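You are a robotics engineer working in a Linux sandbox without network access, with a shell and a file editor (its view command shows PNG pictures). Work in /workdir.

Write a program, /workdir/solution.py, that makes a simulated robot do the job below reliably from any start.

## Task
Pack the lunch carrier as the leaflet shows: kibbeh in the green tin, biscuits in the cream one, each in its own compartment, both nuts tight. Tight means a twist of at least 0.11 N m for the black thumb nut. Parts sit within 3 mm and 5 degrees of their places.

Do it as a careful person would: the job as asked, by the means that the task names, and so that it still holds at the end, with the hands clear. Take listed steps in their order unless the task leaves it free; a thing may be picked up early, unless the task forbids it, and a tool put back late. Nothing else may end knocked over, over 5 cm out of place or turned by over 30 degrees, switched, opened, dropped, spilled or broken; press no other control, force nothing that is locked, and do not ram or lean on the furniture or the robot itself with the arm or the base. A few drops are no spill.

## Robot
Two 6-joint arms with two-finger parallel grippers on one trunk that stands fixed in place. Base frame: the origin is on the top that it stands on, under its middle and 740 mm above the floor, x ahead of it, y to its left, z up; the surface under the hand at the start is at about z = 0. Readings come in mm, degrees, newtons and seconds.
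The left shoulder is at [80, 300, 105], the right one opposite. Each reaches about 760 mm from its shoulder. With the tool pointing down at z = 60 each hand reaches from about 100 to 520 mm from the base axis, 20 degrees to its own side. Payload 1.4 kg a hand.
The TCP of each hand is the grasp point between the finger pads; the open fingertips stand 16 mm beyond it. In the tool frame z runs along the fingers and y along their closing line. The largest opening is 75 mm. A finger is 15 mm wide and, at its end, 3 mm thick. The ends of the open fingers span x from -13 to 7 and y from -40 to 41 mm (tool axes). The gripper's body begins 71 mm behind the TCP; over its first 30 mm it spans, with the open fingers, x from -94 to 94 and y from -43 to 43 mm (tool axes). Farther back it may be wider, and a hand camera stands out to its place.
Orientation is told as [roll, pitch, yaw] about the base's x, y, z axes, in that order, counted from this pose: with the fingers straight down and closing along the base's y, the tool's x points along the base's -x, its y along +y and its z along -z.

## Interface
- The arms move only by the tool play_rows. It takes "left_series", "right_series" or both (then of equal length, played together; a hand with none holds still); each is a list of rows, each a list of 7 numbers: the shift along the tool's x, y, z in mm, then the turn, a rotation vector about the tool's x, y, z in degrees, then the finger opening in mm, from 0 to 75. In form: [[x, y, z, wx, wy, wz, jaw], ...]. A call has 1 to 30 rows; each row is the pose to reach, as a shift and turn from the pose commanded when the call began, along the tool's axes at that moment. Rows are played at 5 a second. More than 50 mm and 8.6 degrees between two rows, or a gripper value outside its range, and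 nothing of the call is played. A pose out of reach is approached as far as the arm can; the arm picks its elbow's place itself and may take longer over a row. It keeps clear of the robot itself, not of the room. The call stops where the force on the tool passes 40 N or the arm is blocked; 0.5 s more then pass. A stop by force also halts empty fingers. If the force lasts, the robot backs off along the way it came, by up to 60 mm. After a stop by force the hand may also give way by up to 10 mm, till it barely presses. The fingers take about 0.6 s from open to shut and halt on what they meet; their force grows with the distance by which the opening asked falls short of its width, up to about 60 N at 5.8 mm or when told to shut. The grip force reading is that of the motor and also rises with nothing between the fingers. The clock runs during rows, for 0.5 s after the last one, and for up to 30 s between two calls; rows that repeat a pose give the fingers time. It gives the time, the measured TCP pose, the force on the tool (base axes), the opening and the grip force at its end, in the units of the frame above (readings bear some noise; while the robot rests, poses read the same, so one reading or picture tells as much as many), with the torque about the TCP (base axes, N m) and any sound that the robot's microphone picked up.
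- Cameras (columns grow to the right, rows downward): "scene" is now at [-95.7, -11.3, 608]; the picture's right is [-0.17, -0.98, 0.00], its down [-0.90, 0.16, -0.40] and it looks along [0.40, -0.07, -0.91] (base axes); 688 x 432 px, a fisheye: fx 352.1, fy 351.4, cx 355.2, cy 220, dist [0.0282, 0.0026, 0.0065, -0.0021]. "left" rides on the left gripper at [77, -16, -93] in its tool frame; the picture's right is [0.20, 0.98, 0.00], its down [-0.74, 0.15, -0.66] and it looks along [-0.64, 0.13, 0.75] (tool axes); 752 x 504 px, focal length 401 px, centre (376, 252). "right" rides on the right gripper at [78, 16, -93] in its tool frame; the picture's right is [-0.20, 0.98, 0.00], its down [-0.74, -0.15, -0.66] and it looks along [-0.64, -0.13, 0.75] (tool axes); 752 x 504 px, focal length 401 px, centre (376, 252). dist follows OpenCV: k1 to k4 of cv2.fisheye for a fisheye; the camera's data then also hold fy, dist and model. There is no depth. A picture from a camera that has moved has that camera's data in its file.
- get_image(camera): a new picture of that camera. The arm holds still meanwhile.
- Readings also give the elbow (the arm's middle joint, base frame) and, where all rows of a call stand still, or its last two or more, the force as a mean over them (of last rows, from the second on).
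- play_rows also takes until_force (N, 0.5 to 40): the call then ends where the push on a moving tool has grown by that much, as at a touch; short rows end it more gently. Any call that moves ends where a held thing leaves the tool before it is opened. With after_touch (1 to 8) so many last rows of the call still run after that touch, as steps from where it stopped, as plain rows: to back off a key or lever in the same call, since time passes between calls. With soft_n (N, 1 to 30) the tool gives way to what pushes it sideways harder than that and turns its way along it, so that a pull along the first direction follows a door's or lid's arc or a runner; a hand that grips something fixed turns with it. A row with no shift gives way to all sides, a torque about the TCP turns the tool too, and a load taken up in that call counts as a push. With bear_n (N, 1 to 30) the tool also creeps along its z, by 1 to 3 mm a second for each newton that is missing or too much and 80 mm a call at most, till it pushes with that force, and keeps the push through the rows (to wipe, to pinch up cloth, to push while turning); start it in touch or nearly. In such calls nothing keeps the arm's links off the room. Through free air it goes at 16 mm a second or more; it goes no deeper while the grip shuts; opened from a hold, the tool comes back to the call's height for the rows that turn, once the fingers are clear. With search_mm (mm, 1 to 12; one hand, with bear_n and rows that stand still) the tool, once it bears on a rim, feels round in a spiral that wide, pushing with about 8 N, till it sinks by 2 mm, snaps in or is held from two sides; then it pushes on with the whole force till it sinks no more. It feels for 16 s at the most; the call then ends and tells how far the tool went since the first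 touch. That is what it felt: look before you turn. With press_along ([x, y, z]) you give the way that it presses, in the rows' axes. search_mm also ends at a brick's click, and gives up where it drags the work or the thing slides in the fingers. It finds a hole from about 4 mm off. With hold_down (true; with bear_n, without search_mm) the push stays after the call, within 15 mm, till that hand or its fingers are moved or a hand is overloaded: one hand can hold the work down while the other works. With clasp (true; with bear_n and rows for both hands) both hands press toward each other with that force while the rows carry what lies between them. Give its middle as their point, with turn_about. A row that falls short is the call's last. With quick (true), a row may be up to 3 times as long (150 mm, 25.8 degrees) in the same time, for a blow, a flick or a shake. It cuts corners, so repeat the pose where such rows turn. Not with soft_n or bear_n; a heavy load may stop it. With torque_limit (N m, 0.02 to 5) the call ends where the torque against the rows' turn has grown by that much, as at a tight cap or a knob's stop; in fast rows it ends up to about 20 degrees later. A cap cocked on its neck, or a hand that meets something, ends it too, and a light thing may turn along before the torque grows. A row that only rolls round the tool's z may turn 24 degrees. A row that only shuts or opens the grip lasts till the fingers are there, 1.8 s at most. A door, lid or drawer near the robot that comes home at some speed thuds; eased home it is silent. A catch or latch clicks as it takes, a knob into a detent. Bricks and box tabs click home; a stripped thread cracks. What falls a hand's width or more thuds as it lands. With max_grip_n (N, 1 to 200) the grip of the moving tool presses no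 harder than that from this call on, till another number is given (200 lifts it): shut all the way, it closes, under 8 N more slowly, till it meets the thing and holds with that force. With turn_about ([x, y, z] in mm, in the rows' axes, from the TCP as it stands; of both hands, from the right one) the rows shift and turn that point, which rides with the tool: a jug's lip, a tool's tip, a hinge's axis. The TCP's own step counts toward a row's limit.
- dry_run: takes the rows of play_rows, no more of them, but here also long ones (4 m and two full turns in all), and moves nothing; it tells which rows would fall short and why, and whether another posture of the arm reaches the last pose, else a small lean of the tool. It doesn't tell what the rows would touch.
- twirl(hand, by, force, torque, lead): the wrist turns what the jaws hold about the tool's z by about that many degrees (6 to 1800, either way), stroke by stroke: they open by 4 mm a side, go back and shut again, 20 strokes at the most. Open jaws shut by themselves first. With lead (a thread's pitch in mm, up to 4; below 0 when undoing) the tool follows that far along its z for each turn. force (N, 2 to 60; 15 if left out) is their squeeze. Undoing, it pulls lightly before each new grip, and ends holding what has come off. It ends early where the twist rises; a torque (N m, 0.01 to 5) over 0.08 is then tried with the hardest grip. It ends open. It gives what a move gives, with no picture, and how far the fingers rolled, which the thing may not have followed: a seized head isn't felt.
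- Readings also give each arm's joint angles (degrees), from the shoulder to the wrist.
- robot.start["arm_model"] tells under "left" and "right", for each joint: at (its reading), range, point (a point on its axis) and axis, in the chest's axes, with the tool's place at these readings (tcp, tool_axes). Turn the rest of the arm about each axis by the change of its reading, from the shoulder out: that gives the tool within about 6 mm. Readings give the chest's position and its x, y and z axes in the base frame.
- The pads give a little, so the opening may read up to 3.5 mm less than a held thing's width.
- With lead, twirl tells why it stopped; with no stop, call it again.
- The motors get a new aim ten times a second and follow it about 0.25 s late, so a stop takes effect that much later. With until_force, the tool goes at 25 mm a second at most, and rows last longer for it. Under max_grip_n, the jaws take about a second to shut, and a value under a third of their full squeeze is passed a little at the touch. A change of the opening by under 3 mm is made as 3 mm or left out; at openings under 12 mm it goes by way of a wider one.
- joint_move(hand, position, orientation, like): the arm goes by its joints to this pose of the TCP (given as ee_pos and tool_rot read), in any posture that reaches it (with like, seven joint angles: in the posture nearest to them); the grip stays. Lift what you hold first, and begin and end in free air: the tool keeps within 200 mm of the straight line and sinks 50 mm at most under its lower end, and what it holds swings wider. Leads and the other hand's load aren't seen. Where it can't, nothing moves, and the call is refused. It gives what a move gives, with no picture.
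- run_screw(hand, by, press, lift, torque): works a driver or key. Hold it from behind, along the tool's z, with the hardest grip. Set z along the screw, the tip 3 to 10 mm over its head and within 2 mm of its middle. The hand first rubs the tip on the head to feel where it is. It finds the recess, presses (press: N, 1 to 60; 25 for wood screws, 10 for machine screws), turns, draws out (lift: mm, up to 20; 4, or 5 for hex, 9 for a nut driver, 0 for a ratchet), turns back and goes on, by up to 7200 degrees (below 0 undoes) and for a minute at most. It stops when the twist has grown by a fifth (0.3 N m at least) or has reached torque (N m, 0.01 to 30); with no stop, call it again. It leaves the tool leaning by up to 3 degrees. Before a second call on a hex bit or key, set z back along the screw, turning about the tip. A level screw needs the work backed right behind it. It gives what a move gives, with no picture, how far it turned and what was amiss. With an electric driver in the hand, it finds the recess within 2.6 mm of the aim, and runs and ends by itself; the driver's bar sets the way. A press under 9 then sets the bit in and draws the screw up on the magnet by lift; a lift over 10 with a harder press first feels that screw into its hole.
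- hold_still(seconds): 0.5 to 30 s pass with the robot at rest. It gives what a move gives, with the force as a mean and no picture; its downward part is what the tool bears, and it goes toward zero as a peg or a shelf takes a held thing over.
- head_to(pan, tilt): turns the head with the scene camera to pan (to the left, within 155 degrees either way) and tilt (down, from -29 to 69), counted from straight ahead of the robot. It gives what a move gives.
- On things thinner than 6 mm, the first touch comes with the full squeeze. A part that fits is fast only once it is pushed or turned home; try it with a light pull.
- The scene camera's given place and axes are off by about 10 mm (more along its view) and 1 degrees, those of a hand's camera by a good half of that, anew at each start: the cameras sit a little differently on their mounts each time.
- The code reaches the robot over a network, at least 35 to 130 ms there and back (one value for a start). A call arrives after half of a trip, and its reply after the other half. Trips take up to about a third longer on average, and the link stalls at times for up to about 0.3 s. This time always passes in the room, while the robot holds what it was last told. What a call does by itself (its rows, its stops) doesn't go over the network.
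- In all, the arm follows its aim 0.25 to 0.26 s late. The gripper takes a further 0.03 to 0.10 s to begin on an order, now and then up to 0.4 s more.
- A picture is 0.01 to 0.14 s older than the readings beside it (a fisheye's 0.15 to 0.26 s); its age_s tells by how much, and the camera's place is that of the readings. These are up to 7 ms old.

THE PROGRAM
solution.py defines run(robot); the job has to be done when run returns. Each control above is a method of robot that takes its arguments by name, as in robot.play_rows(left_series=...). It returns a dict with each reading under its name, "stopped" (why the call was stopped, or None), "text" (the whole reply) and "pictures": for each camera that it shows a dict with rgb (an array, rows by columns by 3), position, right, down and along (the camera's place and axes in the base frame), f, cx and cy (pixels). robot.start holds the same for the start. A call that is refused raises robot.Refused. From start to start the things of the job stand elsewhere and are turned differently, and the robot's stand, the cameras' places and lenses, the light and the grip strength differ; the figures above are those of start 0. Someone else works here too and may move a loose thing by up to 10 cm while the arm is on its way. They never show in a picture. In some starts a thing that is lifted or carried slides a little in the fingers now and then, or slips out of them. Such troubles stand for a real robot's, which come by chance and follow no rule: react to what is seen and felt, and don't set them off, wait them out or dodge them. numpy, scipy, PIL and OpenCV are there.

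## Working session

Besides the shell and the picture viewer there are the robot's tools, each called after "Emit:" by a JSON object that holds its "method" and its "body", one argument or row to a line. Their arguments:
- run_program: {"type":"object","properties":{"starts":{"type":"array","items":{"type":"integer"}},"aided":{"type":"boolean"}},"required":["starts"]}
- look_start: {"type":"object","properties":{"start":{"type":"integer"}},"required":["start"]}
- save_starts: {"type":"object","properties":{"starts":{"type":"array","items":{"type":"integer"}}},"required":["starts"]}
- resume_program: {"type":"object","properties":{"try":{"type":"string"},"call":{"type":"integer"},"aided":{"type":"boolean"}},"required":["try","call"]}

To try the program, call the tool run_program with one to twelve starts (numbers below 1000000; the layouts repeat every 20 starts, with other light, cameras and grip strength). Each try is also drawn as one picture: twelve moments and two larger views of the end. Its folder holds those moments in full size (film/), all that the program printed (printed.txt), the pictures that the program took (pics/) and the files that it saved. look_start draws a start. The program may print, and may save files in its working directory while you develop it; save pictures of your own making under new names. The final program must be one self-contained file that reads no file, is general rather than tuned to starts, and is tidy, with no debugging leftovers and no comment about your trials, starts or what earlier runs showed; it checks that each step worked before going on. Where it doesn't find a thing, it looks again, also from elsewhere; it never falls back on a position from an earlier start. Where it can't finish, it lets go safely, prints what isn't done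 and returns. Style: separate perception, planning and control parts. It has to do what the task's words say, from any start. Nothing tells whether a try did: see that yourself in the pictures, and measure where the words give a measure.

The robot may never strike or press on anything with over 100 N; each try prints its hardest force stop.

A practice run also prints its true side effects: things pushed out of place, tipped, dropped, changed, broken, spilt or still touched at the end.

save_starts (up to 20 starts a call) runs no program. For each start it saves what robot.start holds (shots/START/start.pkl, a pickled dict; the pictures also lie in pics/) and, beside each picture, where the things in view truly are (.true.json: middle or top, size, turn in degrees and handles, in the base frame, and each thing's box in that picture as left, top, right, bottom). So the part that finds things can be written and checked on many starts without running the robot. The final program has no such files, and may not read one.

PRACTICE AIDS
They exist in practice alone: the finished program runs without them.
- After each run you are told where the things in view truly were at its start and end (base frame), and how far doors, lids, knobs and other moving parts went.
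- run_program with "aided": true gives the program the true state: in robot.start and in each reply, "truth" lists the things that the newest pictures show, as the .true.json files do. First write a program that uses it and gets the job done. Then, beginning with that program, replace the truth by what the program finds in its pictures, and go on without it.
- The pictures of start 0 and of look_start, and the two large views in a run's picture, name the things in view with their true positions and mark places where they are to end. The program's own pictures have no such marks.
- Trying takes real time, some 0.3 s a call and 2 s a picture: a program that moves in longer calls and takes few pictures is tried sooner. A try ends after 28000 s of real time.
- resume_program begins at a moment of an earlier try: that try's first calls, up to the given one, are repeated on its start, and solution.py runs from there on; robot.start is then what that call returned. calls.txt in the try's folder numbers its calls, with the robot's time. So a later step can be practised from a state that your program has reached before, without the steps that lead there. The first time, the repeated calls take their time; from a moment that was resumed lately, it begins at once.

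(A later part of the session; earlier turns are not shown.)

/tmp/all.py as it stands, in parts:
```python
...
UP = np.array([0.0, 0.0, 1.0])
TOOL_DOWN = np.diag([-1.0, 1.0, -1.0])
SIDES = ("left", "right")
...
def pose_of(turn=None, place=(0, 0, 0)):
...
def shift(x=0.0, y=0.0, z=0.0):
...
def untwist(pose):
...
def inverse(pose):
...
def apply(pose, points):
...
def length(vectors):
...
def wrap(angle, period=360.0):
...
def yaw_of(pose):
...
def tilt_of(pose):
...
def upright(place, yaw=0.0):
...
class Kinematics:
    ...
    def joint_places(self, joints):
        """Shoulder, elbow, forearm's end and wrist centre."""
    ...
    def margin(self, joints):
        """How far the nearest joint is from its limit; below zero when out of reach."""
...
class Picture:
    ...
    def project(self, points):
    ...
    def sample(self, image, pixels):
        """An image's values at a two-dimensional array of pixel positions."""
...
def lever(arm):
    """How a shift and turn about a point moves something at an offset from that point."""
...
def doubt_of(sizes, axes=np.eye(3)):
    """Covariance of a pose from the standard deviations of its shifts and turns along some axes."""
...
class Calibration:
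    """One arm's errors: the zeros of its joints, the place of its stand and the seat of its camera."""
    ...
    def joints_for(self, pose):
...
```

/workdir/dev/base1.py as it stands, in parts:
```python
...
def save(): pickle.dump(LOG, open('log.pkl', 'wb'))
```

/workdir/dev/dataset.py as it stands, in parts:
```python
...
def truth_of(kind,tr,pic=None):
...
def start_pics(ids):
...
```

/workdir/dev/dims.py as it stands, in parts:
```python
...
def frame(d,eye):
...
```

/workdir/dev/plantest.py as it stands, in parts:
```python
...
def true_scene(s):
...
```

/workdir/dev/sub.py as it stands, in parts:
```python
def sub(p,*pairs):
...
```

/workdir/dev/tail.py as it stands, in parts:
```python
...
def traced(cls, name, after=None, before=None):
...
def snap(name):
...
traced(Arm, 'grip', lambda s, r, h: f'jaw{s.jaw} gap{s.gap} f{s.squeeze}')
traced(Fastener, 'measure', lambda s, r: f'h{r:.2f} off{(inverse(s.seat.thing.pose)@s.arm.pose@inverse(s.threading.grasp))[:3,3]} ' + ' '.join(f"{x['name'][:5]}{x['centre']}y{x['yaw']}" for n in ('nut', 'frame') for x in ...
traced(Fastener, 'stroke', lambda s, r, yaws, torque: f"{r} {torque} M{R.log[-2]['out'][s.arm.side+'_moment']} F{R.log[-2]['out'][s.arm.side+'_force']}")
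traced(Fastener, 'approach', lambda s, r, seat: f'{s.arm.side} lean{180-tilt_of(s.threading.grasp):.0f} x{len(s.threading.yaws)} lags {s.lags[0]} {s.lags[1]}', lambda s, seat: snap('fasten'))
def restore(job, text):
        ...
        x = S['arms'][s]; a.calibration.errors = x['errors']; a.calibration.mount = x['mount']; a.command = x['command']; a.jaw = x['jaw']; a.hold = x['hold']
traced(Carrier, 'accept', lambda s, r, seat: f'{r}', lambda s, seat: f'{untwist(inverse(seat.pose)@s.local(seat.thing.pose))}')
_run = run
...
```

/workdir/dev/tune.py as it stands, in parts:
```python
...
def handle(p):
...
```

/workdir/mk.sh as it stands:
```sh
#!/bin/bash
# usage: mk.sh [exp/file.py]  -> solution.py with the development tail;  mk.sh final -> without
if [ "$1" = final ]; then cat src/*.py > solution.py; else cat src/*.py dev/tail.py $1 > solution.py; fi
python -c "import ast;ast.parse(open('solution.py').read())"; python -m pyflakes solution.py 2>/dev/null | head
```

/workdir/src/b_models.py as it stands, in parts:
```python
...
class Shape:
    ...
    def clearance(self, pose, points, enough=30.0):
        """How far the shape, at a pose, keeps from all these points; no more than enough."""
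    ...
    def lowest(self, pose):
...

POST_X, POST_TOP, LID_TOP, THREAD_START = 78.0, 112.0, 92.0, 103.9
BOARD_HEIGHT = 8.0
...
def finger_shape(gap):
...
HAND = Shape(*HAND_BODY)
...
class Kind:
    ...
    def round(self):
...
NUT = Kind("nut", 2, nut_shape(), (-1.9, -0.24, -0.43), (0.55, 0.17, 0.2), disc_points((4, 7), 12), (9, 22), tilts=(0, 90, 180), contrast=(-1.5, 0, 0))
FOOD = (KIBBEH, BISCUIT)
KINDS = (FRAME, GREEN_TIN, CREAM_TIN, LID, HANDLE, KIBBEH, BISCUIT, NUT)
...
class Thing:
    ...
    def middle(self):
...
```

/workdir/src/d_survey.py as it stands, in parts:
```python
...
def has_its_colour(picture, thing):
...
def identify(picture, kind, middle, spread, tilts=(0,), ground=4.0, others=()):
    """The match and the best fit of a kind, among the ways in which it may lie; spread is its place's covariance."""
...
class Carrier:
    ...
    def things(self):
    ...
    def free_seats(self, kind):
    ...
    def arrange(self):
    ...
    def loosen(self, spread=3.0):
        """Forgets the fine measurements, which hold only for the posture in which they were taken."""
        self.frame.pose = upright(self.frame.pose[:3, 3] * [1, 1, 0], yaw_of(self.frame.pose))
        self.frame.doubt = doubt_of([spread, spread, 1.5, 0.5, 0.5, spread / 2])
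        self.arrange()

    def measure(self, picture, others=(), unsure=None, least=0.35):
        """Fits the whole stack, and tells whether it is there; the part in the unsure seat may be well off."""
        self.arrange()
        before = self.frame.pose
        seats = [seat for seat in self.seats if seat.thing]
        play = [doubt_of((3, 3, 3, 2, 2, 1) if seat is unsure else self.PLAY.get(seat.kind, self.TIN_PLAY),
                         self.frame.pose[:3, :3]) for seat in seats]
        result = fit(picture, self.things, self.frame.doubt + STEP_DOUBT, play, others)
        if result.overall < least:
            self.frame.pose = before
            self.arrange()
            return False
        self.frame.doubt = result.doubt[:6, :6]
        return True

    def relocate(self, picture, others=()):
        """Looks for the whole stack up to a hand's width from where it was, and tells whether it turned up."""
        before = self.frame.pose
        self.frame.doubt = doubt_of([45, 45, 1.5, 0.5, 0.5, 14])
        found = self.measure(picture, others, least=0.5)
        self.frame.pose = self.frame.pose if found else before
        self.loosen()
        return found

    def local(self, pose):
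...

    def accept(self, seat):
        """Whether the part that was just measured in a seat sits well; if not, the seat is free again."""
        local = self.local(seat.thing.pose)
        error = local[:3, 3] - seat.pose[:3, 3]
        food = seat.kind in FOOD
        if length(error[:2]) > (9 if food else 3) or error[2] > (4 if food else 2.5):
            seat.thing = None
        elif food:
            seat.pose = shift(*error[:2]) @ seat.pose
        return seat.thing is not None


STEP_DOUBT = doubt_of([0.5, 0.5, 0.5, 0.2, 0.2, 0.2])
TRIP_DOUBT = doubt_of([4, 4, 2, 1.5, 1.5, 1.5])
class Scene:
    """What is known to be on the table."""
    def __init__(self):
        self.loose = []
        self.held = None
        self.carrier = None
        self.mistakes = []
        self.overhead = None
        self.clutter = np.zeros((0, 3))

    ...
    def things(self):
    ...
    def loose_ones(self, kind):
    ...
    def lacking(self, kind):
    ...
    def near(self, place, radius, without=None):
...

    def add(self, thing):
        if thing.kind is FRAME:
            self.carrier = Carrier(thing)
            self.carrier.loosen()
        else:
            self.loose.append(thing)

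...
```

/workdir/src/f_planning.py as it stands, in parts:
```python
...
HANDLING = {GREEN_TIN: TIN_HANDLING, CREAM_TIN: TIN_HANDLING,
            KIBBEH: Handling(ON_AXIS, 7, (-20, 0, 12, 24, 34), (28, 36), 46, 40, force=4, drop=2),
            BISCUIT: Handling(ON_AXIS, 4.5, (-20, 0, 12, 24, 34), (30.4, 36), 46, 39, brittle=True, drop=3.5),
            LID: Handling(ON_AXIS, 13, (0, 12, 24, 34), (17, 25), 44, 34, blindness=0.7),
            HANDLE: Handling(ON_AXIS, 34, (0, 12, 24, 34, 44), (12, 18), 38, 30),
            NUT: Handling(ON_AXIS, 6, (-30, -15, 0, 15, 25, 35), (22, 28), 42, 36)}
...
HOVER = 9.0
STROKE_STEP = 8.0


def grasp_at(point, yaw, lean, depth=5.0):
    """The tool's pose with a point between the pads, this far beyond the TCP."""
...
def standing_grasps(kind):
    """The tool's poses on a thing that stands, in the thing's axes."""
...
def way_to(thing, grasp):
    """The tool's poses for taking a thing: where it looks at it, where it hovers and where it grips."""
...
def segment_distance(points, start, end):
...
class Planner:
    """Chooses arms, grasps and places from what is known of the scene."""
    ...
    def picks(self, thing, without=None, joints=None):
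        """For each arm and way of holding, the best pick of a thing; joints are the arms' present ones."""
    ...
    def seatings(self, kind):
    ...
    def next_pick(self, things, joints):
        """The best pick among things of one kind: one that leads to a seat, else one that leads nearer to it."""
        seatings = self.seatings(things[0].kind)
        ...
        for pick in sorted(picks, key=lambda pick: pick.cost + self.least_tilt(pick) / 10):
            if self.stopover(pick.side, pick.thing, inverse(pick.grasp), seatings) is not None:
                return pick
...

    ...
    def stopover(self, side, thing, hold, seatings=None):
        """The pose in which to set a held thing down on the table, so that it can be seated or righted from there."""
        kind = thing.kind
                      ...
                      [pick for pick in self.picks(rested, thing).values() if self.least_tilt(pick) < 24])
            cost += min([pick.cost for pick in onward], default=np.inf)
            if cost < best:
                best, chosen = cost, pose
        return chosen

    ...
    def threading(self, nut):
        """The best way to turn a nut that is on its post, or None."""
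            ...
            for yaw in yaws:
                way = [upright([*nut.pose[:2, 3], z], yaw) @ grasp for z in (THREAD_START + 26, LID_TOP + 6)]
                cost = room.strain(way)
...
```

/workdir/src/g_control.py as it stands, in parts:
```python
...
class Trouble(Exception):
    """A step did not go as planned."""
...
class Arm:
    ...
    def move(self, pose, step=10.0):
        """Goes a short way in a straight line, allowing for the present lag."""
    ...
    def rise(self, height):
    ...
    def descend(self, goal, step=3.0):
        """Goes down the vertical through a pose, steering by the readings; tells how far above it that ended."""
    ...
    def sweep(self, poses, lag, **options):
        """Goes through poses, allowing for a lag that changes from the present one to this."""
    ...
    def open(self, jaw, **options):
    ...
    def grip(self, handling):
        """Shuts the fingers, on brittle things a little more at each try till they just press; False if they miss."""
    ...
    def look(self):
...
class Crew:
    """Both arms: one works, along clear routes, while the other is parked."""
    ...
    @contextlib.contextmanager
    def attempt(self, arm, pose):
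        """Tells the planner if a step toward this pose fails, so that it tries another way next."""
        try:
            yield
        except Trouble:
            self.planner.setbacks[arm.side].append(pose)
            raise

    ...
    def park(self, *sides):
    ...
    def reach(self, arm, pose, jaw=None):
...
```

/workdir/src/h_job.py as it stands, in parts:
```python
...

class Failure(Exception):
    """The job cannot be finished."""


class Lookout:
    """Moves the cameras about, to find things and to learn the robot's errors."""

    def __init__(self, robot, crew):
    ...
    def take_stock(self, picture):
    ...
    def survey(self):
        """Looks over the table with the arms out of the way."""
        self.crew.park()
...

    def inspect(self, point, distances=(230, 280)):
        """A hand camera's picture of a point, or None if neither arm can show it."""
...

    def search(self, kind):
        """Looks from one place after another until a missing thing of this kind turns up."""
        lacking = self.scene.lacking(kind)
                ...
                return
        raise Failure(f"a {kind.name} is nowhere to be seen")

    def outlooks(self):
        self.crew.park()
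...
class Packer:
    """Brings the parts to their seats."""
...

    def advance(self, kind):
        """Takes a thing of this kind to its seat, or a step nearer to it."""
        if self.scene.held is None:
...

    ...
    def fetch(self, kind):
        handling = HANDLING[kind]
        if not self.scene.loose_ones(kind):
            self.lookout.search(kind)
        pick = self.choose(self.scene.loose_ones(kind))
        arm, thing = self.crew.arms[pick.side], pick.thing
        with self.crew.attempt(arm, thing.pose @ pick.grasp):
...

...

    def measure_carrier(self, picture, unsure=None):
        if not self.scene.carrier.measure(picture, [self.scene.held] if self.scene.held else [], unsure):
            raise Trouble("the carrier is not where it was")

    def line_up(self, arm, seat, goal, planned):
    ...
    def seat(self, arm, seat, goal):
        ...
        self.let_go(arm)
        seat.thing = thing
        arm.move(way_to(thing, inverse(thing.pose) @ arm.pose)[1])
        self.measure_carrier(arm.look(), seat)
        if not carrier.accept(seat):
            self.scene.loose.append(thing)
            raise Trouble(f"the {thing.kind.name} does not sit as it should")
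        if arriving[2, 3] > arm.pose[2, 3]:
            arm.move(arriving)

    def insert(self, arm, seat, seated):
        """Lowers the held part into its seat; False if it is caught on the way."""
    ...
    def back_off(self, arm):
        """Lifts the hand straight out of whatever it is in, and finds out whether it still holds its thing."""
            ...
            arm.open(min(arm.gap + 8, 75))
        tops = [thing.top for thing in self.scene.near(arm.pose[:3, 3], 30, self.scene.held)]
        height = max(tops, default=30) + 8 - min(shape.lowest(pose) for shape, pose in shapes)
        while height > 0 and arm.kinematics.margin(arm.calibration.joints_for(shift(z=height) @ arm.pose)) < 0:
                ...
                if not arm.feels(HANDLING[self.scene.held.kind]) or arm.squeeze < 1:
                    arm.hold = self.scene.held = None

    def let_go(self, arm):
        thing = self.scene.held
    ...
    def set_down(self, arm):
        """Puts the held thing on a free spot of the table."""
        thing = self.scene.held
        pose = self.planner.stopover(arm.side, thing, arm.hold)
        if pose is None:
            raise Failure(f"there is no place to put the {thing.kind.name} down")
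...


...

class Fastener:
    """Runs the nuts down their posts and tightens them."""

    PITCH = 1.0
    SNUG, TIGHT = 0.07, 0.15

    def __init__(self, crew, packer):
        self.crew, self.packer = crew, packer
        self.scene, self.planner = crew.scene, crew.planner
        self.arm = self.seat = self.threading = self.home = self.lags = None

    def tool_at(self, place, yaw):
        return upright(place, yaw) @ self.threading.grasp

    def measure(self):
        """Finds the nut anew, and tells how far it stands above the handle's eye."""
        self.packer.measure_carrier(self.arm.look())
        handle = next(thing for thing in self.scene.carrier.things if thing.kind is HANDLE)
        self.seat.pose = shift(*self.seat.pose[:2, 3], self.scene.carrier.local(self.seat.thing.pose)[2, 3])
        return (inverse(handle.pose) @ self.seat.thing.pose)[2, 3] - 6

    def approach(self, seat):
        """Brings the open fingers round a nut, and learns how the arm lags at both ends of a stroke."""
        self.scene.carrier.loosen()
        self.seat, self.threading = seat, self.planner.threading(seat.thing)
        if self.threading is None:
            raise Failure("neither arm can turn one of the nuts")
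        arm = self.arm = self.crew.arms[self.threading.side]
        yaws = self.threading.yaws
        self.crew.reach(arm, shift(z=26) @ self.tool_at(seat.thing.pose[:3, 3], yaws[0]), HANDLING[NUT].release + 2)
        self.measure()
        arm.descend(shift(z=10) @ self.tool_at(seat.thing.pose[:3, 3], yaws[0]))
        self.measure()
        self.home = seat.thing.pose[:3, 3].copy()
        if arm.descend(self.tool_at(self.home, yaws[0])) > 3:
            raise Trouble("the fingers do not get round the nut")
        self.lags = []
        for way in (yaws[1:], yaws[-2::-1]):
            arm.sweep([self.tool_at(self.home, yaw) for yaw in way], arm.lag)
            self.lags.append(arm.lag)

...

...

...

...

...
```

```bash
cd /workdir && cat dev/sub.py && cp -r src /tmp/src_ctx6 && python - <<'E'
import sys; sys.path.insert(0,'dev')
from sub import sub
s=open('src/h_job.py').read()
i=s.index('class Fastener:')
s=s[:i]+'''class Fastener:
    """Runs the nuts down their posts and tightens them.

    One nut alone would lever the handle over the lid's edge, so the first waits just above its seat till
    the second bears. The torques are those beyond the wrist's friction, in N m; TIGHT is half as much
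    again as is asked, and less than it takes to turn the packed carrier on the table.
    """

    PITCH = 1.0
    SNUG, TIGHT = 0.07, 0.17

    def __init__(self, crew, packer):
        self.crew, self.packer = crew, packer
        self.scene, self.planner = crew.scene, crew.planner
        self.arm = self.seat = self.threading = self.home = self.lags = None
        self.tight = False

    def tool_at(self, place, yaw):
        return upright(place, yaw) @ self.threading.grasp

    def measure(self):
        """Finds the nut anew, and tells how far it stands above its seat."""
        self.packer.measure_carrier(self.arm.look())
        height = self.scene.carrier.local(self.seat.thing.pose)[2, 3]
        self.seat.pose = shift(*self.seat.pose[:2, 3], height)
        return height - NUT_SEAT

    @contextlib.contextmanager
    def hand_round(self, seat):
        """Has the open fingers round a nut for the time being."""
        self.scene.carrier.loosen()
        self.seat, self.threading = seat, self.planner.threading(seat.thing)
        if self.threading is None:
            raise Failure("neither arm can turn one of the nuts")
        self.arm = self.crew.arms[self.threading.side]
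        with self.crew.attempt(self.arm):
            self.approach()
            yield
        self.arm.rise(26)

    def approach(self):
        """Lowers the open fingers round the nut, and learns how the arm lags at both ends of a stroke."""
        arm, nut, yaws = self.arm, self.seat.thing, self.threading.yaws
        self.crew.reach(arm, shift(z=26) @ self.tool_at(nut.pose[:3, 3], yaws[0]), HANDLING[NUT].release + 2)
        self.measure()
        arm.descend(shift(z=10) @ self.tool_at(nut.pose[:3, 3], yaws[0]), 4.0)
        self.measure()
        self.home = nut.pose[:3, 3].copy()
        if arm.descend(self.tool_at(self.home, yaws[0])) > 3:
            raise Trouble("the fingers do not get round the nut")
        self.lags = []
        for way in (yaws[1:], yaws[-2::-1]):
            arm.sweep([self.tool_at(self.home, yaw) for yaw in way], arm.lag)
            self.lags.append(arm.lag)

    def stroke(self, yaws, torque):
        """Turns the nut through some yaws and takes the fingers back; True if its twist reached the torque.

        The stroke also draws the light carrier back to where it stood, so that it does not wander.
        """
        arm, start = self.arm, self.seat.thing.pose[:3, 3]
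        if length((self.tool_at(start, yaws[0]) - arm.pose)[:2, 3]) > 1.2:
            arm.move(self.tool_at(start, yaws[0]))
        if not arm.grip(HANDLING[NUT]):
            raise Trouble("the fingers missed the nut")
        angle = yaws[0] - yaws[-1]
        share = angle / np.ptp(self.threading.yaws)
        end = start + share * (self.home - start) * [1, 1, 0] - UP * self.PITCH * angle / 360
        poses = [self.tool_at(place, yaw) for place, yaw in zip(np.linspace(start, end, len(yaws)), yaws)]
        reached = False
        try:
            arm.sweep(poses[1:], self.lags[0], torque_limit=torque)
        except Halt as halt:
            if "torque" not in str(halt):
                raise
            reached = True
        arm.open(HANDLING[NUT].release)
        self.swing_back()
        return reached

    def swing_back(self):
        arm, first = self.arm, self.threading.yaws[0]
        nut = arm.pose @ inverse(self.threading.grasp)
        angle = wrap(first - yaw_of(nut))
        shares = np.linspace(0, 1, int(abs(angle) / STROKE_STEP) + 3)[1:]
        end = np.append(self.home[:2], self.seat.thing.pose[2, 3])
        arm.sweep([self.tool_at(nut[:3, 3] + share * (end - nut[:3, 3]), first - (1 - share) * angle) for share in shares],
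                  self.lags[1])
        self.lags[1] = arm.lag

    def run_down(self, seat, leave=-np.inf):
        """Turns a nut till it stands so far above its seat, or bears on the handle."""
        with self.hand_round(seat):
            self.turn_down(leave)

    def turn_down(self, leave):
        heights, snugs = [], 0
        while True:
            heights.append(self.measure())
            if heights[-1] < leave or snugs >= (1 if heights[-1] < 1.5 else 3):
                return
            recent = heights[-int(1200 / np.ptp(self.threading.yaws)):]
            if len(recent) < len(heights) and recent[0] - recent[-1] < 1.0:
                raise Trouble("a nut does not run down its post")
            snugs = snugs + 1 if self.stroke(self.threading.yaws, self.SNUG) else 0

    def tighten(self, seat, loose):
        """Twists a nut in short, slow strokes till it resists twice in a row or takes the carrier along.

        A loose one is run down first. Tells whether it was tight already.
        """
        carrier = self.scene.carrier
        with self.hand_round(seat):
            if loose:
                self.turn_down(-np.inf)
            self.measure()
            yielded = resisted = 0
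            while resisted < 2:
                if yielded > 15:
                    raise Trouble("a nut does not get tight")
                heading = yaw_of(carrier.frame.pose)
                reached = self.stroke(self.threading.yaws[0] - np.arange(0, 22, 3), self.TIGHT)
                carrier.allow_swing(seat.thing.middle, 6)
                self.measure()
                reached |= abs(wrap(yaw_of(carrier.frame.pose) - heading)) > 5
                yielded, resisted = (yielded, resisted + 1) if reached else (yielded + 1, 0)
        return not loose and yielded == 0


# ======================================================================================
# The job as a whole
# ======================================================================================

class Job:
    PATIENCE = 8

    def __init__(self, robot):
        self.scene = Scene()
        self.crew = Crew(robot, self.scene)
        self.lookout = Lookout(robot, self.crew)
        self.packer = Packer(self.crew, self.lookout)
        self.fastener = Fastener(self.crew, self.packer)
        self.fastened = False

    def do(self):
        self.persist(self.lookout.begin)
        self.pack()
        self.fasten()
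        self.persist(self.crew.park)

    def pack(self):
        seats = self.scene.carrier.seats
        for number, seat in enumerate(seats, 1):
            self.persist(self.packer.fill, seat.kind, sum(later.kind is seat.kind for later in seats[number:]))

    def fasten(self):
        """Tightens the nuts by turns, till one is found to have stayed tight."""
        first, second = (seat for seat in self.scene.carrier.seats if seat.kind is NUT)
        self.persist(self.fastener.run_down, first, 1.0)
        self.persist(self.fastener.run_down, second)
        self.persist(self.fastener.tighten, first, True)
        for seat in (second, first) * 3:
            if self.persist(self.fastener.tighten, seat, False):
                self.fastened = True
                return
        raise Failure("each nut comes loose as the other is tightened")

    def persist(self, step, *arguments):
        """Runs a step, and after each trouble recovers and runs it again."""
        for _ in range(self.PATIENCE):
            try:
                return step(*arguments)
            except Trouble as trouble:
                reason = str(trouble)
                with contextlib.suppress(Trouble):
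                    self.recover(trouble)
        raise Failure(reason)

    def recover(self, trouble):
        for arm in self.crew.arms.values():
            self.packer.back_off(arm)
        if self.scene.carrier and (self.scene.held is None or isinstance(trouble, Astray)):
            self.lookout.survey()
            self.lookout.retrieve()

    def give_up(self):
        """Puts down what is held, and takes the hands away."""
        for arm in self.crew.arms.values():
            for _ in range(3):
                with contextlib.suppress(Trouble, Failure):
                    self.packer.back_off(arm)
                    if arm.hold is not None:
                        self.packer.set_down(arm)
                    self.crew.park(arm.side)
                    break

    def undone(self):
        carrier = self.scene.carrier
        left = [f"{len(carrier.free_seats(kind)) if carrier else kind.count} x {kind.name} not packed"
                for kind in KINDS[1:] if carrier is None or carrier.free_seats(kind)]
        return left + ([] if self.fastened else ["nuts not tightened"])


def run(robot):
    job = Job(robot)
    try:
        job.do()
    except Failure as failure:
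        job.give_up()
        print(f"Stopped, as {failure}. Not done: {', '.join(job.undone()) or 'taking the hands clear'}.")
    else:
        print("The lunch carrier is packed and both nuts are tight.")
'''
s=s.replace("        self.tight = False\n","")
open('src/h_job.py','w').write(s)

sub('src/h_job.py',
'''class Failure(Exception):
    """The job cannot be finished."""
''','''class Failure(Exception):
    """The job cannot be finished."""


class Astray(Trouble):
    """The carrier is not where it was."""
''',
'''    def search(self, kind):
''','''    def retrieve(self):
        """Looks on and in the carrier for a thing that was lost near it."""
        carrier, thing = self.scene.carrier, self.scene.lost
        if thing and self.scene.lacking(thing.kind) > 0 and length((thing.middle - carrier.frame.middle)[:2]) < 170:
            picture = self.inspect(apply(carrier.frame.pose, [0, 0, carrier.free_seats(thing.kind)[0].pose[2, 3] + 10]))
            carrier.loosen()
            if picture and carrier.measure(picture):
                self.scene.find_on_carrier(picture, thing)
        self.scene.lost = None

    def search(self, kind):
''',
'''    def advance(self, kind):
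''','''    def fill(self, kind, remaining):
        """Packs things of a kind till no more than so many of their seats remain free."""
        for _ in range(8):
            if len(self.scene.carrier.free_seats(kind)) <= remaining:
                return
            self.advance(kind)
        raise Trouble(f"the {kind.name} gets no nearer to its seat")

    def advance(self, kind):
''',
'''    def measure_carrier(self, picture, unsure=None):
        if not self.scene.carrier.measure(picture, [self.scene.held] if self.scene.held else [], unsure):
            raise Trouble("the carrier is not where it was")
''','''    def measure_carrier(self, picture):
        if not self.scene.carrier.measure(picture, [self.scene.held] if self.scene.held else []):
            raise Astray("the carrier is not where it was")
''',
'''        seat.thing = thing
        arm.move(way_to(thing, inverse(thing.pose) @ arm.pose)[1])
        self.measure_carrier(arm.look(), seat)
        if not carrier.accept(seat):
            self.scene.loose.append(thing)
            raise Trouble(f"the {thing.kind.name} does not sit as it should")
''','''        self.scene.lost = thing
        arm.move(way_to(thing, inverse(thing.pose) @ arm.pose)[1])
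        if not carrier.admit(arm.look(), seat, thing):
            raise Trouble(f"the {thing.kind.name} does not sit as it should")
        self.scene.lost = None
''',
'''        tops = [thing.top for thing in self.scene.near(arm.pose[:3, 3], 30, self.scene.held)]
''','''        tops = [thing.top for thing in self.scene.near(arm.pose[:3, 3], 30, self.scene.held) + [self.scene.lost] if thing]
''',
'''                    arm.hold = self.scene.held = None

    def let_go''','''                    self.scene.lost, self.scene.held, arm.hold = self.scene.held, None, None

    def let_go''',
'''        pose = self.planner.stopover(arm.side, thing, arm.hold)
''','''        pose = self.planner.stopover(arm.side, thing, arm.hold)[1]
''')
sub('src/g_control.py',
'''    def attempt(self, arm, pose):
        """Tells the planner if a step toward this pose fails, so that it tries another way next."""
''','''    def attempt(self, arm, pose=None):
        """Tells the planner if a step toward this pose fails, or else where, so that it tries another way next."""
''',
'''append(pose)''','''append(arm.pose if pose is None else pose)''')
sub('src/f_planning.py',
'''            if self.stopover(pick.side, pick.thing, inverse(pick.grasp), seatings) is not None:''',
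'''            if self.stopover(pick.side, pick.thing, inverse(pick.grasp), seatings)[0] < DEAD_END:''',
'''        """The pose in which to set a held thing down on the table, so that it can be seated or righted from there."""''',
'''        """The cost and the pose of setting a held thing down on the table, so that it can be seated or righted from there."""''',
'''default=np.inf)
            if cost < best:
                best, chosen = cost, pose
        return chosen''','''default=DEAD_END)
            if cost < best:
                best, chosen = cost, pose
        return best, chosen''',
'''STROKE_STEP = 8.0
''','''STROKE_STEP = 8.0
DEAD_END = 1000.0
''',
'''LID_TOP + 6)]''','''NUT_SEAT)]''')
sub('src/b_models.py','''POST_X, POST_TOP, LID_TOP, THREAD_START = 78.0, 112.0, 92.0, 103.9''','''POST_X, POST_TOP, LID_TOP, NUT_SEAT, THREAD_START = 78.0, 112.0, 92.0, 97.7, 103.9''')
sub('src/d_survey.py',
'''        """Fits the whole stack, and tells whether it is there; the part in the unsure seat may be well off."""
''','''        """Fits the whole stack, and gives the fit if it is there; the part in the unsure seat may be well off."""
''',
'''            self.arrange()
            return False
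        self.frame.doubt = result.doubt[:6, :6]
        return True
''','''            self.arrange()
            return None
        self.frame.doubt = result.doubt[:6, :6]
        return result

    def allow_swing(self, point, angle):
        """Minds that the stack may have turned round a point by about this angle."""
        arm = lever(self.frame.pose[:3, 3] - point)
        self.frame.doubt = self.frame.doubt + arm @ doubt_of([1, 1, 0, 0, 0, angle]) @ arm.T
''',
'''        """Looks for the whole stack up to a hand's width from where it was, and tells whether it turned up."""
        before = self.frame.pose
''','''        """Looks for the whole stack up to a hand's width from where it was."""
''',
'''        found = self.measure(picture, others, least=0.5)
        self.frame.pose = self.frame.pose if found else before
        self.loosen()
        return found
''','''        self.measure(picture, others, least=0.5)
        self.loosen()
''',
'''    def accept(self, seat):
        """Whether the part that was just measured in a seat sits well; if not, the seat is free again."""
        local = self.local(seat.thing.pose)
        error = local[:3, 3] - seat.pose[:3, 3]
        food = seat.kind in FOOD
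        if length(error[:2]) > (9 if food else 3) or error[2] > (4 if food else 2.5):
            seat.thing = None
        elif food:
''','''    def admit(self, picture, seat, thing):
        """Counts a thing as packed if a picture shows it sitting well in a seat, and tells whether it does."""
        seat.thing = thing
        result = self.measure(picture, unsure=seat)
        error = self.local(thing.pose)[:3, 3] - seat.pose[:3, 3]
        food = seat.kind in FOOD
        if (not result or result.match[self.things.index(thing)] < (0.33 if food else 0.45)
                or length(error[:2]) > (9 if food else 3.5) or error[2] > (4 if food else 2.5)):
            seat.thing = None
        elif food:
''',
'''        self.held = None
        self.carrier = None
''','''        self.held = None
        self.lost = None
        self.carrier = None
''',
'''    def add(self, thing):
''','''    def find_on_carrier(self, picture, lost):
        """Looks for a lost thing on the carrier, which the picture shows; one that sits well counts as packed."""
        carrier, kind = self.carrier, lost.kind
        seats = carrier.free_seats(kind)
        floor = min(seats[0].pose[2, 3], LID_TOP)
        places = [seat.pose[:2, 3] for seat in seats] + list(itertools.product((-35, 0, 35), repeat=2)) * kind.small
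        found = [identify(picture, kind, apply(carrier.frame.pose, [*place, 0]), np.diag([9, 9, 7]) ** 2, kind.tilts,
                          floor + 5, carrier.things) for place in places]
        for match, thing in sorted(found, key=lambda pair: -pair[0]):
            twins = [other for other in carrier.things if other.kind is kind and length(other.middle - thing.middle) < 22]
            if match > 0.45 and not twins and has_its_colour(picture, thing):
                seat, pose = min(seats, key=lambda seat: length(apply(carrier.frame.pose, seat.pose[:3, 3]) - thing.middle)), thing.pose
                if not carrier.admit_found(picture, seat, thing):
                    thing.pose, thing.sure = pose, True
                    self.loose.append(thing)
                return

    def add(self, thing):
''')
E
grep -n "admit_found" src/*.py
```

```text
def sub(p,*pairs):
    p='/workdir/'+p; s=open(p).read()
    for a,b in zip(pairs[::2],pairs[1::2]):
        assert s.count(a)==1,(p,s.count(a),a)
        s=s.replace(a,b)
    open(p,'w').write(s)
src/d_survey.py:306:                if not carrier.admit_found(picture, seat, thing):
```

```bash
cd /workdir && python - <<'E'
import sys; sys.path.insert(0,'dev')
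from sub import sub
s=open('src/d_survey.py').read()
i=s.index('    def admit(self'); j=s.index('STEP_DOUBT = ')
s=s[:i]+'''    def admit(self, picture, seat, thing):
        """Counts a thing as packed if a picture shows it well in a seat, and tells whether it does."""
        seat.thing = thing
        result = self.measure(picture, unsure=seat)
        seen = result and result.match[self.things.index(thing)] > (0.33 if thing.kind in FOOD else 0.45)
        seat.thing = None
        return bool(seen) and self.accept(seat, thing)

    def accept(self, seat, thing):
        """Counts a thing as packed if its pose is that of a seat, and tells whether it is."""
        local = self.local(thing.pose)
        error = local[:3, 3] - seat.pose[:3, 3]
        food = thing.kind in FOOD
        if (length(error[:2]) > (9 if food else 3.5) or error[2] > (4 if food else 2.5) or tilt_of(local) > 20
                or not (thing.kind.round or abs(wrap(yaw_of(local), 180)) < 4)):
            return False
        seat.thing = thing
        if food:
            seat.pose = shift(*error[:2]) @ seat.pose
        return True


'''+s[j:]
i=s.index('    def find_on_carrier(self'); j=s.index('    def add(self')
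s=s[:i]+'''    def discover_on_carrier(self, picture, kind):
        """Adds a thing of this kind that lies on the carrier; one that sits well counts as packed."""
        carrier = self.carrier
        seats = carrier.free_seats(kind)
        places = [seat.pose[:2, 3] for seat in seats] + list(itertools.product((-35, 0, 35), repeat=2)) * kind.small
        found = [identify(picture, kind, apply(carrier.frame.pose, [*place, 0]), np.diag([9, 9, 7]) ** 2, kind.tilts,
                          min(seats[0].pose[2, 3], LID_TOP) + 5, carrier.things) for place in places]
        for match, thing in sorted(found, key=lambda pair: -pair[0]):
            known = any(other.kind is kind and length(other.middle - thing.middle) < 22 for other in self.things)
            if match > 0.45 and not known and has_its_colour(picture, thing):
                thing.sure = True
                if not any(carrier.accept(seat, thing) for seat in seats):
                    self.loose.append(thing)
                return

'''+s[j:]
open('src/d_survey.py','w').write(s)
s=open('src/h_job.py').read()
i=s.index('    def retrieve(self'); j=s.index('    def search(self')
s=s[:i]+'''    def search_carrier(self, kind):
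        """Looks on and in the carrier for a thing that may have fallen there."""
        carrier = self.scene.carrier
        picture = self.inspect(apply(carrier.frame.pose, [0, 0, carrier.free_seats(kind)[0].pose[2, 3] + 10]))
        if picture and carrier.measure(picture):
            self.scene.discover_on_carrier(picture, kind)
        carrier.loosen()

'''+s[j:]
open('src/h_job.py','w').write(s)
sub('src/h_job.py',
'''        """Looks over the table with the arms out of the way."""''',
'''        """Looks over the table with the arms out of the way, and into the carrier if a thing was lost near it."""''',
'''        carrier.loosen()
        self.take_stock(picture)
''','''        carrier.loosen()
        lost = self.scene.lost
        if lost and length((lost.middle - carrier.frame.middle)[:2]) < 170:
            self.search_carrier(lost.kind)
        self.scene.lost = None
        self.take_stock(picture)
''',
'''                return
        raise Failure(f"a {kind.name} is nowhere to be seen")
''','''                return
        if self.scene.carrier:
            self.search_carrier(kind)
        if self.scene.lacking(kind) == lacking:
            raise Failure(f"a {kind.name} is nowhere to be seen")
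''',
'''            self.lookout.survey()
            self.lookout.retrieve()
''','''            self.lookout.survey()
''',
'''        if not self.scene.loose_ones(kind):
            self.lookout.search(kind)
        pick''','''        if not self.scene.loose_ones(kind):
            self.lookout.search(kind)
            return
        pick''')
sub('dev/tail.py',
'''traced(Carrier, 'accept', lambda s, r, seat: f'{r}', lambda s, seat: f'{untwist(inverse(seat.pose)@s.local(seat.thing.pose))}')''',
'''traced(Carrier, 'accept', lambda s, r, seat, t: f'{r} {untwist(inverse(seat.pose)@s.local(t.pose))}')
traced(Lookout, 'search_carrier', None, lambda s, k: k.name)
traced(Job, 'recover', None, lambda s, t: repr(t)[:150])
traced(Job, 'give_up', None, lambda s: '')
traced(Fastener, 'tighten', lambda s, r, *a: f'{r}')''',
'''lambda s, r, seat: f'{s.arm.side} lean''','''lambda s, r: f'{s.arm.side} lean''',
'''lambda s, seat: snap('fasten'))''','''lambda s: snap('fasten'))''',
'''M{R.log[-2]['out'][s.arm.side+'_moment']} F{R.log[-2]['out'][s.arm.side+'_force']}")''','''M{R.log[-3]['out'][s.arm.side+'_moment']} F{R.log[-3]['out'][s.arm.side+'_force']}")''',
'''if length(x['centre']-s.seat.thing.middle) < 20))''' if False else '''f'h{r:.2f} off''','''f'h{r:.2f} off''')
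E
./mk.sh && python dev/plantest.py 16 2>&1 | tail -20
```

```text
Traceback (most recent call last):
  File "/workdir/dev/plantest.py", line 37, in <module>
    pose=P.stopover(pk.side,pk.thing,hold); go(pk.side,shift(z=45)@pose@pk.grasp,h.release,(kind.shape,hold),pk.thing)
                                                       ~~~~~~~~~~~^~~~~
ValueError: setting an array element with a sequence. The requested array has an inhomogeneous shape after 1 dimensions. The detected shape was (2,) + inhomogeneous part.
```

```bash
cd /workdir && sed -i 's/pose=P.stopover(pk.side,pk.thing,hold);/pose=P.stopover(pk.side,pk.thing,hold)[1];/' dev/plantest.py && cat dev/plantest.py && python dev/plantest.py 16 2>&1 | tail -20
```

```text
exec(open('/workdir/dev/dataset.py').read())
H={'frame':56,'green tin':20,'cream tin':20,'lid':14,'handle':27,'nut':9.5,'kibbeh':13,'biscuit':13}
EXTRA={3:[(155,-346,9.5)],7:[],11:[(150,-400,9.5)],19:[(186,-408,9.5)]}
def true_scene(s):
    _,pic,tr=next(start_pics([s])); sc=Scene()
    for k in KINDS:
        for t in truth_of(k,tr):
            R=about_z(t['yaw'])@about_y(t['tilt'] if k.small else 0)
            if k is KIBBEH and t['tilt']>100: R=R@about_y(180)
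            sc.add(Thing(k,pose_of(R,np.array(t['centre'])-R@[0,0,H[k.name]])))
    for p in EXTRA.get(s%20,[]):
        if sc.lacking(NUT)>0: sc.add(Thing(NUT,upright(np.array(p)-[0,0,9.5])))
    pic.blockers=pic.blockers[:2]; o=Overhead(pic); sc.map_clutter(o)
    sc.clutter=sc.clutter[(sc.clutter[:,0]>440)&(sc.clutter[:,2]!=55)]
    o.wooden|=(np.abs(o.PLACES[...,1])<450)&(o.PLACES[...,0]<450)
    return sc
def desc(T,side):
    k=Kinematics(side); q=k.solve(T); return f'lean{np.degrees(np.arcsin(-T[2,0]))*1:.0f} m{k.margin(q):.0f}'
FAIL=[]
for s in map(int,sys.argv[1:]):
    sc=true_scene(s); cal={x:Calibration(x) for x in SIDES}; P=Planner(sc,cal); out=[]; t0=time.time(); J={x:PARKED for x in SIDES}
    def go(side,T,gap,load=None,without=None):
        q0=J[side]; q=cal[side].joints_for(T); r=P.room(side,without).route(J[side],q,gap,load); J[side]=q
        if r is None: out.append('NOROUTE'); FAIL.append((s,side,q0,q,gap,load,P.room(side,without)))
    for seat in sc.carrier.seats:
        kind=seat.kind
        for n in range(5):
            if not sc.loose_ones(kind): out.append('MISSING'); break
            pk=P.next_pick(sc.loose_ones(kind),J)
            if pk is None: out.append(f'{kind.name[:3]}:NONE'); sc.loose.remove(sc.loose_ones(kind)[0]); break
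            other=SIDES[pk.side=='left']; J[other]=PARKED; h=HANDLING[kind]
            way=way_to(pk.thing,pk.grasp); go(pk.side,way[0],h.opening); J[pk.side]=cal[pk.side].joints_for(way[1]); hold=inverse(pk.grasp)
            c,ch=P.seating(pk.side,kind,hold)
            if ch:
                w=way_into(sc.carrier.frame,*ch,hold); go(pk.side,w[0],h.release,(kind.shape,hold),pk.thing)
                out.append(f'{kind.name[:3]}:{pk.side[0].upper()}{180-tilt_of(way[2]):.0f}({pk.cost:.1f})'); sc.loose.remove(pk.thing); ch[0].thing=pk.thing; sc.carrier.arrange(); J[pk.side]=cal[pk.side].joints_for(w[0]); break
            pose=P.stopover(pk.side,pk.thing,hold)[1]; go(pk.side,shift(z=45)@pose@pk.grasp,h.release,(kind.shape,hold),pk.thing)
            tl=tilt_of(pose); m=apply(pose,kind.shape.middle); out.append(f'{kind.name[:3]}:{pk.side[0].upper()}->({m[0]:.0f},{m[1]:.0f},t{tl:.0f})')
            pk.thing.pose=resting(kind,m,0 if tl<45 else 90,yaw_of(pose) if tl<45 else bearing(pose[:3,2]),kind.shape.lowest(pose)-1).pose
    for seat in sc.carrier.seats[-2:]:
        if seat.thing:
            th=P.threading(seat.thing); out.append('NOTHREAD' if th is None else f'thr:{th.side[0].upper()}{180-tilt_of(th.grasp):.0f}x{len(th.yaws)}({th.cost:.1f})')
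    print(s,f'{time.time()-t0:.0f}s',' '.join(out),flush=True)
16 35s gre:L0(3.0) kib:R12(3.0) kib:R12(3.7) kib:R12(3.9) kib:L24(4.4) cre:L12(2.9) bis:R12(3.2) bis:R0(4.4) bis:R0(4.5) bis:R->(311,33,t0) bis:L12(4.4) lid:R12(1.8) han:R12(3.2) nut:R15(3.1) nut:NONE thr:R15x16(3.3)
```

View /workdir/shots/16/pics/000_scene.png

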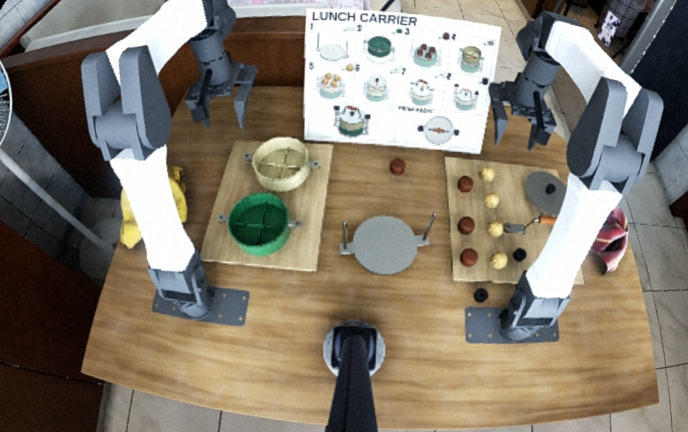

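```bash
cd /workdir && cat > /tmp/p16.py <<'E'
import sys; sys.argv=['x']
exec(open('/workdir/dev/plantest.py').read())
sc=true_scene(16); cal={x:Calibration(x) for x in SIDES}; P=Planner(sc,cal)
nut=min(sc.loose_ones(NUT),key=lambda t:t.middle[0]); print(nut.middle, sc.carrier.frame.pose[:3,3], yaw_of(sc.carrier.frame.pose))
import dataclasses
HANDLING[NUT]=dataclasses.replace(HANDLING[NUT],leans=(-50,-40,-30,-15,0,15,25,35,45,55)); standing_grasps.cache_clear()
def show():
    for (side,n),p in P.picks(nut).items():
        T=nut.pose@p.grasp; print(side,HANDLING[NUT].leans[n],f'{p.cost:.1f}',f'yaw{yaw_of(T@pose_of(TOOL_DOWN)):.0f}',cal[side].joints_for(T).round())
show(); print('full')
for seat in sc.carrier.seats[:-1]:
    t=[x for x in sc.loose_ones(seat.kind) if x is not nut][0]; sc.loose.remove(t); seat.thing=t
sc.carrier.arrange(); show()
print({k:round(v,1) for k,v in P.seatings(NUT).items()})
E
python /tmp/p16.py
```

```text
[ 114.   -230.     10.15] [211. -46.   0.] 101.0
full
{('left', 0): inf, ('left', 1): 2.7, ('left', 2): 2.2, ('left', 3): 3.9, ('left', 4): inf, ('left', 5): 3.2, ('left', 6): 1.6, ('left', 7): 2.2, ('left', 8): 3.1, ('left', 9): inf, ('right', 0): inf, ('right', 1): 2.6, ('right', 2): 2.0, ('right', 3): 1.6, ('right', 4): 1.9, ('right', 5): 1.2, ('right', 6): 1.5, ('right', 7): 2.1, ('right', 8): 3.1, ('right', 9): inf}
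```

```bash
cd /workdir && cat > /tmp/p16.py <<'E'
import sys; sys.argv=['x']
exec(open('/workdir/dev/plantest.py').read())
sc=true_scene(16); cal={x:Calibration(x) for x in SIDES}; P=Planner(sc,cal)
nut=min(sc.loose_ones(NUT),key=lambda t:t.middle[0])
def show():
  for side in SIDES:
    room=P.room(side,nut); out=[]
    for lean in (-60,-50,-40,-30,-15,0,15,25,35,45,55,65):
        g=grasp_at(np.zeros(3),0,lean); g=shift(z=6-finger_shape(0).lowest(g))@g
        for yaw in range(0,360,5):
            way=way_to(nut,upright((0,0,0),yaw-yaw_of(nut.pose))@g); qs=[cal[side].joints_for(p) for p in way]; m=[room.kinematics.margin(q) for q in qs]
            if min(m[1:])>0:
                c=[room.clearance(q,42) for q in qs[1:]]; pose=way[2]; sh,el=room.kinematics.joint_places(qs[2])[:2]
                mid=apply(pose,room.BULGES[:,:3]*[1,room.kinematics.sign,1]); d=[np.min(segment_distance(mid,*l)-room.BULGES[:,3])+3 for l in [(sh,el),*room.links]]
                out.append((min(c),lean,yaw,np.round(m),np.round(d),round(HAND.clearance(pose,room.obstacles)),round(HAND.lowest(pose))))
    for o in sorted(out,key=lambda o:-o[0])[:8]: print(side,o)
show(); print('full')
for seat in sc.carrier.seats[:-1]:
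    t=[x for x in sc.loose_ones(seat.kind) if x is not nut][0]; sc.loose.remove(t); seat.thing=t
sc.carrier.arrange(); show()
E
python /tmp/p16.py
```

```text
left (4.737421232637693, -30, 20, array([-99.,   0.,   9.]), array([182., 341.,   6.,  18.]), 9, 37)
left (np.float64(2.3153575514240075), -30, 25, array([ 5., 14., 19.]), array([203., 333.,   3.,  20.]), 7, 37)
left (np.float64(-0.8944790916602017), -30, 30, array([15., 15., 15.]), array([218., 326.,  -0.,  21.]), 4, 37)
left (np.float64(-4.174968625478854), -30, 35, array([12.,  9.,  9.]), array([231., 318.,  -3.,  23.]), 7, 37)
left (-5.367219501335526, -40, 30, array([20., 17., 17.]), array([227., 324.,   2.,  47.]), -4, 16)
left (-5.450397697656825, -40, 20, array([-99.,   7.,  12.]), array([186., 340.,   8.,  43.]), -5, 16)
left (-6.786744610293992, -50, 30, array([22., 17., 17.]), array([232., 323.,   3.,  56.]), -7, -2)
left (-6.942459810201164, -60, 30, array([24., 17., 17.]), array([232., 323.,   3.,  48.]), -7, -6)
right (4.742311714390464, -30, 15, array([ 8., 16., 22.]), array([ 16., 348.,   9., 418.]), 11, 37)
right (4.73742123263759, -30, 20, array([ 8., 16., 21.]), array([ 13., 341.,   6., 412.]), 9, 37)
right (3.823490256621966, -30, 10, array([ 8., 16., 22.]), array([ 19., 353.,  11., 421.]), 10, 37)
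right (np.float64(2.315357551424057), -30, 25, array([ 7., 15., 21.]), array([ 10., 333.,   3., 405.]), 7, 37)
right (1.4774453943681358, -30, 5, array([ 8., 16., 22.]), array([ 21., 356.,   8., 425.]), 8, 37)
right (-0.07055547883736679, -30, 0, array([ 8., 17., 22.]), array([ 18., 360.,   5., 426.]), 6, 37)
right (-0.5487070828359464, -15, 25, array([11., 20., 26.]), array([  2., 336.,   1., 403.]), -1, 67)
right (np.float64(-0.8944790916602656), -30, 30, array([ 7., 15., 21.]), array([  8., 326.,  -0., 397.]), 4, 37)
full
left (4.737421232637693, -30, 20, array([-99.,   0.,   9.]), array([182., 341.,   6.,  18.]), 11, 37)
left (4.641214856925078, -40, 20, array([-99.,   7.,  12.]), array([186., 340.,   8.,  43.]), 11, 16)
left (np.float64(2.3153575514240075), -30, 25, array([ 5., 14., 19.]), array([203., 333.,   3.,  20.]), 7, 37)
left (1.1910280612049036, -40, 25, array([11., 19., 23.]), array([210., 332.,   5.,  45.]), 1, 16)
left (np.float64(-0.8944790916602017), -30, 30, array([15., 15., 15.]), array([218., 326.,  -0.,  21.]), 9, 37)
left (-1.6004648798707315, -50, 20, array([-99.,   7.,  12.]), array([184., 340.,   9.,  51.]), 10, -2)
left (-1.6004648798708487, -50, 25, array([13., 23., 25.]), array([212., 332.,   6.,  54.]), -2, -2)
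left (np.float64(-4.174968625478854), -30, 35, array([12.,  9.,  9.]), array([231., 318.,  -3.,  23.]), 6, 37)
right (5.681023587578405, -40, 5, array([ 6., 14., 19.]), array([ 23., 357.,  10., 428.]), 17, 16)
right (np.float64(5.424054296313656), -40, 0, array([ 6., 14., 20.]), array([ 25., 362.,   6., 432.]), 15, 16)
right (5.329934467076217, -30, 5, array([ 8., 16., 22.]), array([ 21., 356.,   8., 425.]), 8, 37)
right (4.742311714390464, -30, 15, array([ 8., 16., 22.]), array([ 16., 348.,   9., 418.]), 12, 37)
right (4.73742123263759, -30, 20, array([ 8., 16., 21.]), array([ 13., 341.,   6., 412.]), 11, 37)
right (4.701953031376853, -40, 15, array([ 5., 13., 18.]), array([ 20., 348.,  11., 419.]), 21, 16)
right (4.641214856924986, -40, 20, array([ 5., 13., 18.]), array([ 18., 340.,   8., 414.]), 11, 16)
right (4.626134639230173, -30, 10, array([ 8., 16., 22.]), array([ 19., 353.,  11., 421.]), 10, 37)
```

```bash
cd /workdir && cat > /tmp/p17.py <<'E'
exec(open('/workdir/dev/dataset.py').read())
ims=[]
for s in (16,36,56,3):
    _,pic,tr=next(start_pics([s]))
    nuts=[np.array(t['centre']) for t in truth_of(NUT,tr)]
    xs,ys=np.meshgrid(np.arange(160,-10,-0.5),np.arange(-150,-450,-0.5),indexing='ij'); P=np.dstack([xs,ys,np.full(xs.shape,5.)])
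    im=pic.sample(pic.rgb,pic.project(P)).clip(0,255).astype(np.uint8).copy()
    px=lambda x,y:(int((-150-y)*2),int((160-x)*2))
    cv2.rectangle(im,px(105,-195),px(15,-405),(255,0,0),1)
    for n in nuts: cv2.circle(im,px(*n[:2]),26,(0,255,0),1)
    ims.append(im)
from PIL import Image
Image.fromarray(np.vstack([np.hstack(ims[:2]),np.hstack(ims[2:])])).save('/tmp/a.png')
E
python /tmp/p17.py
```

```text
(no output)
```

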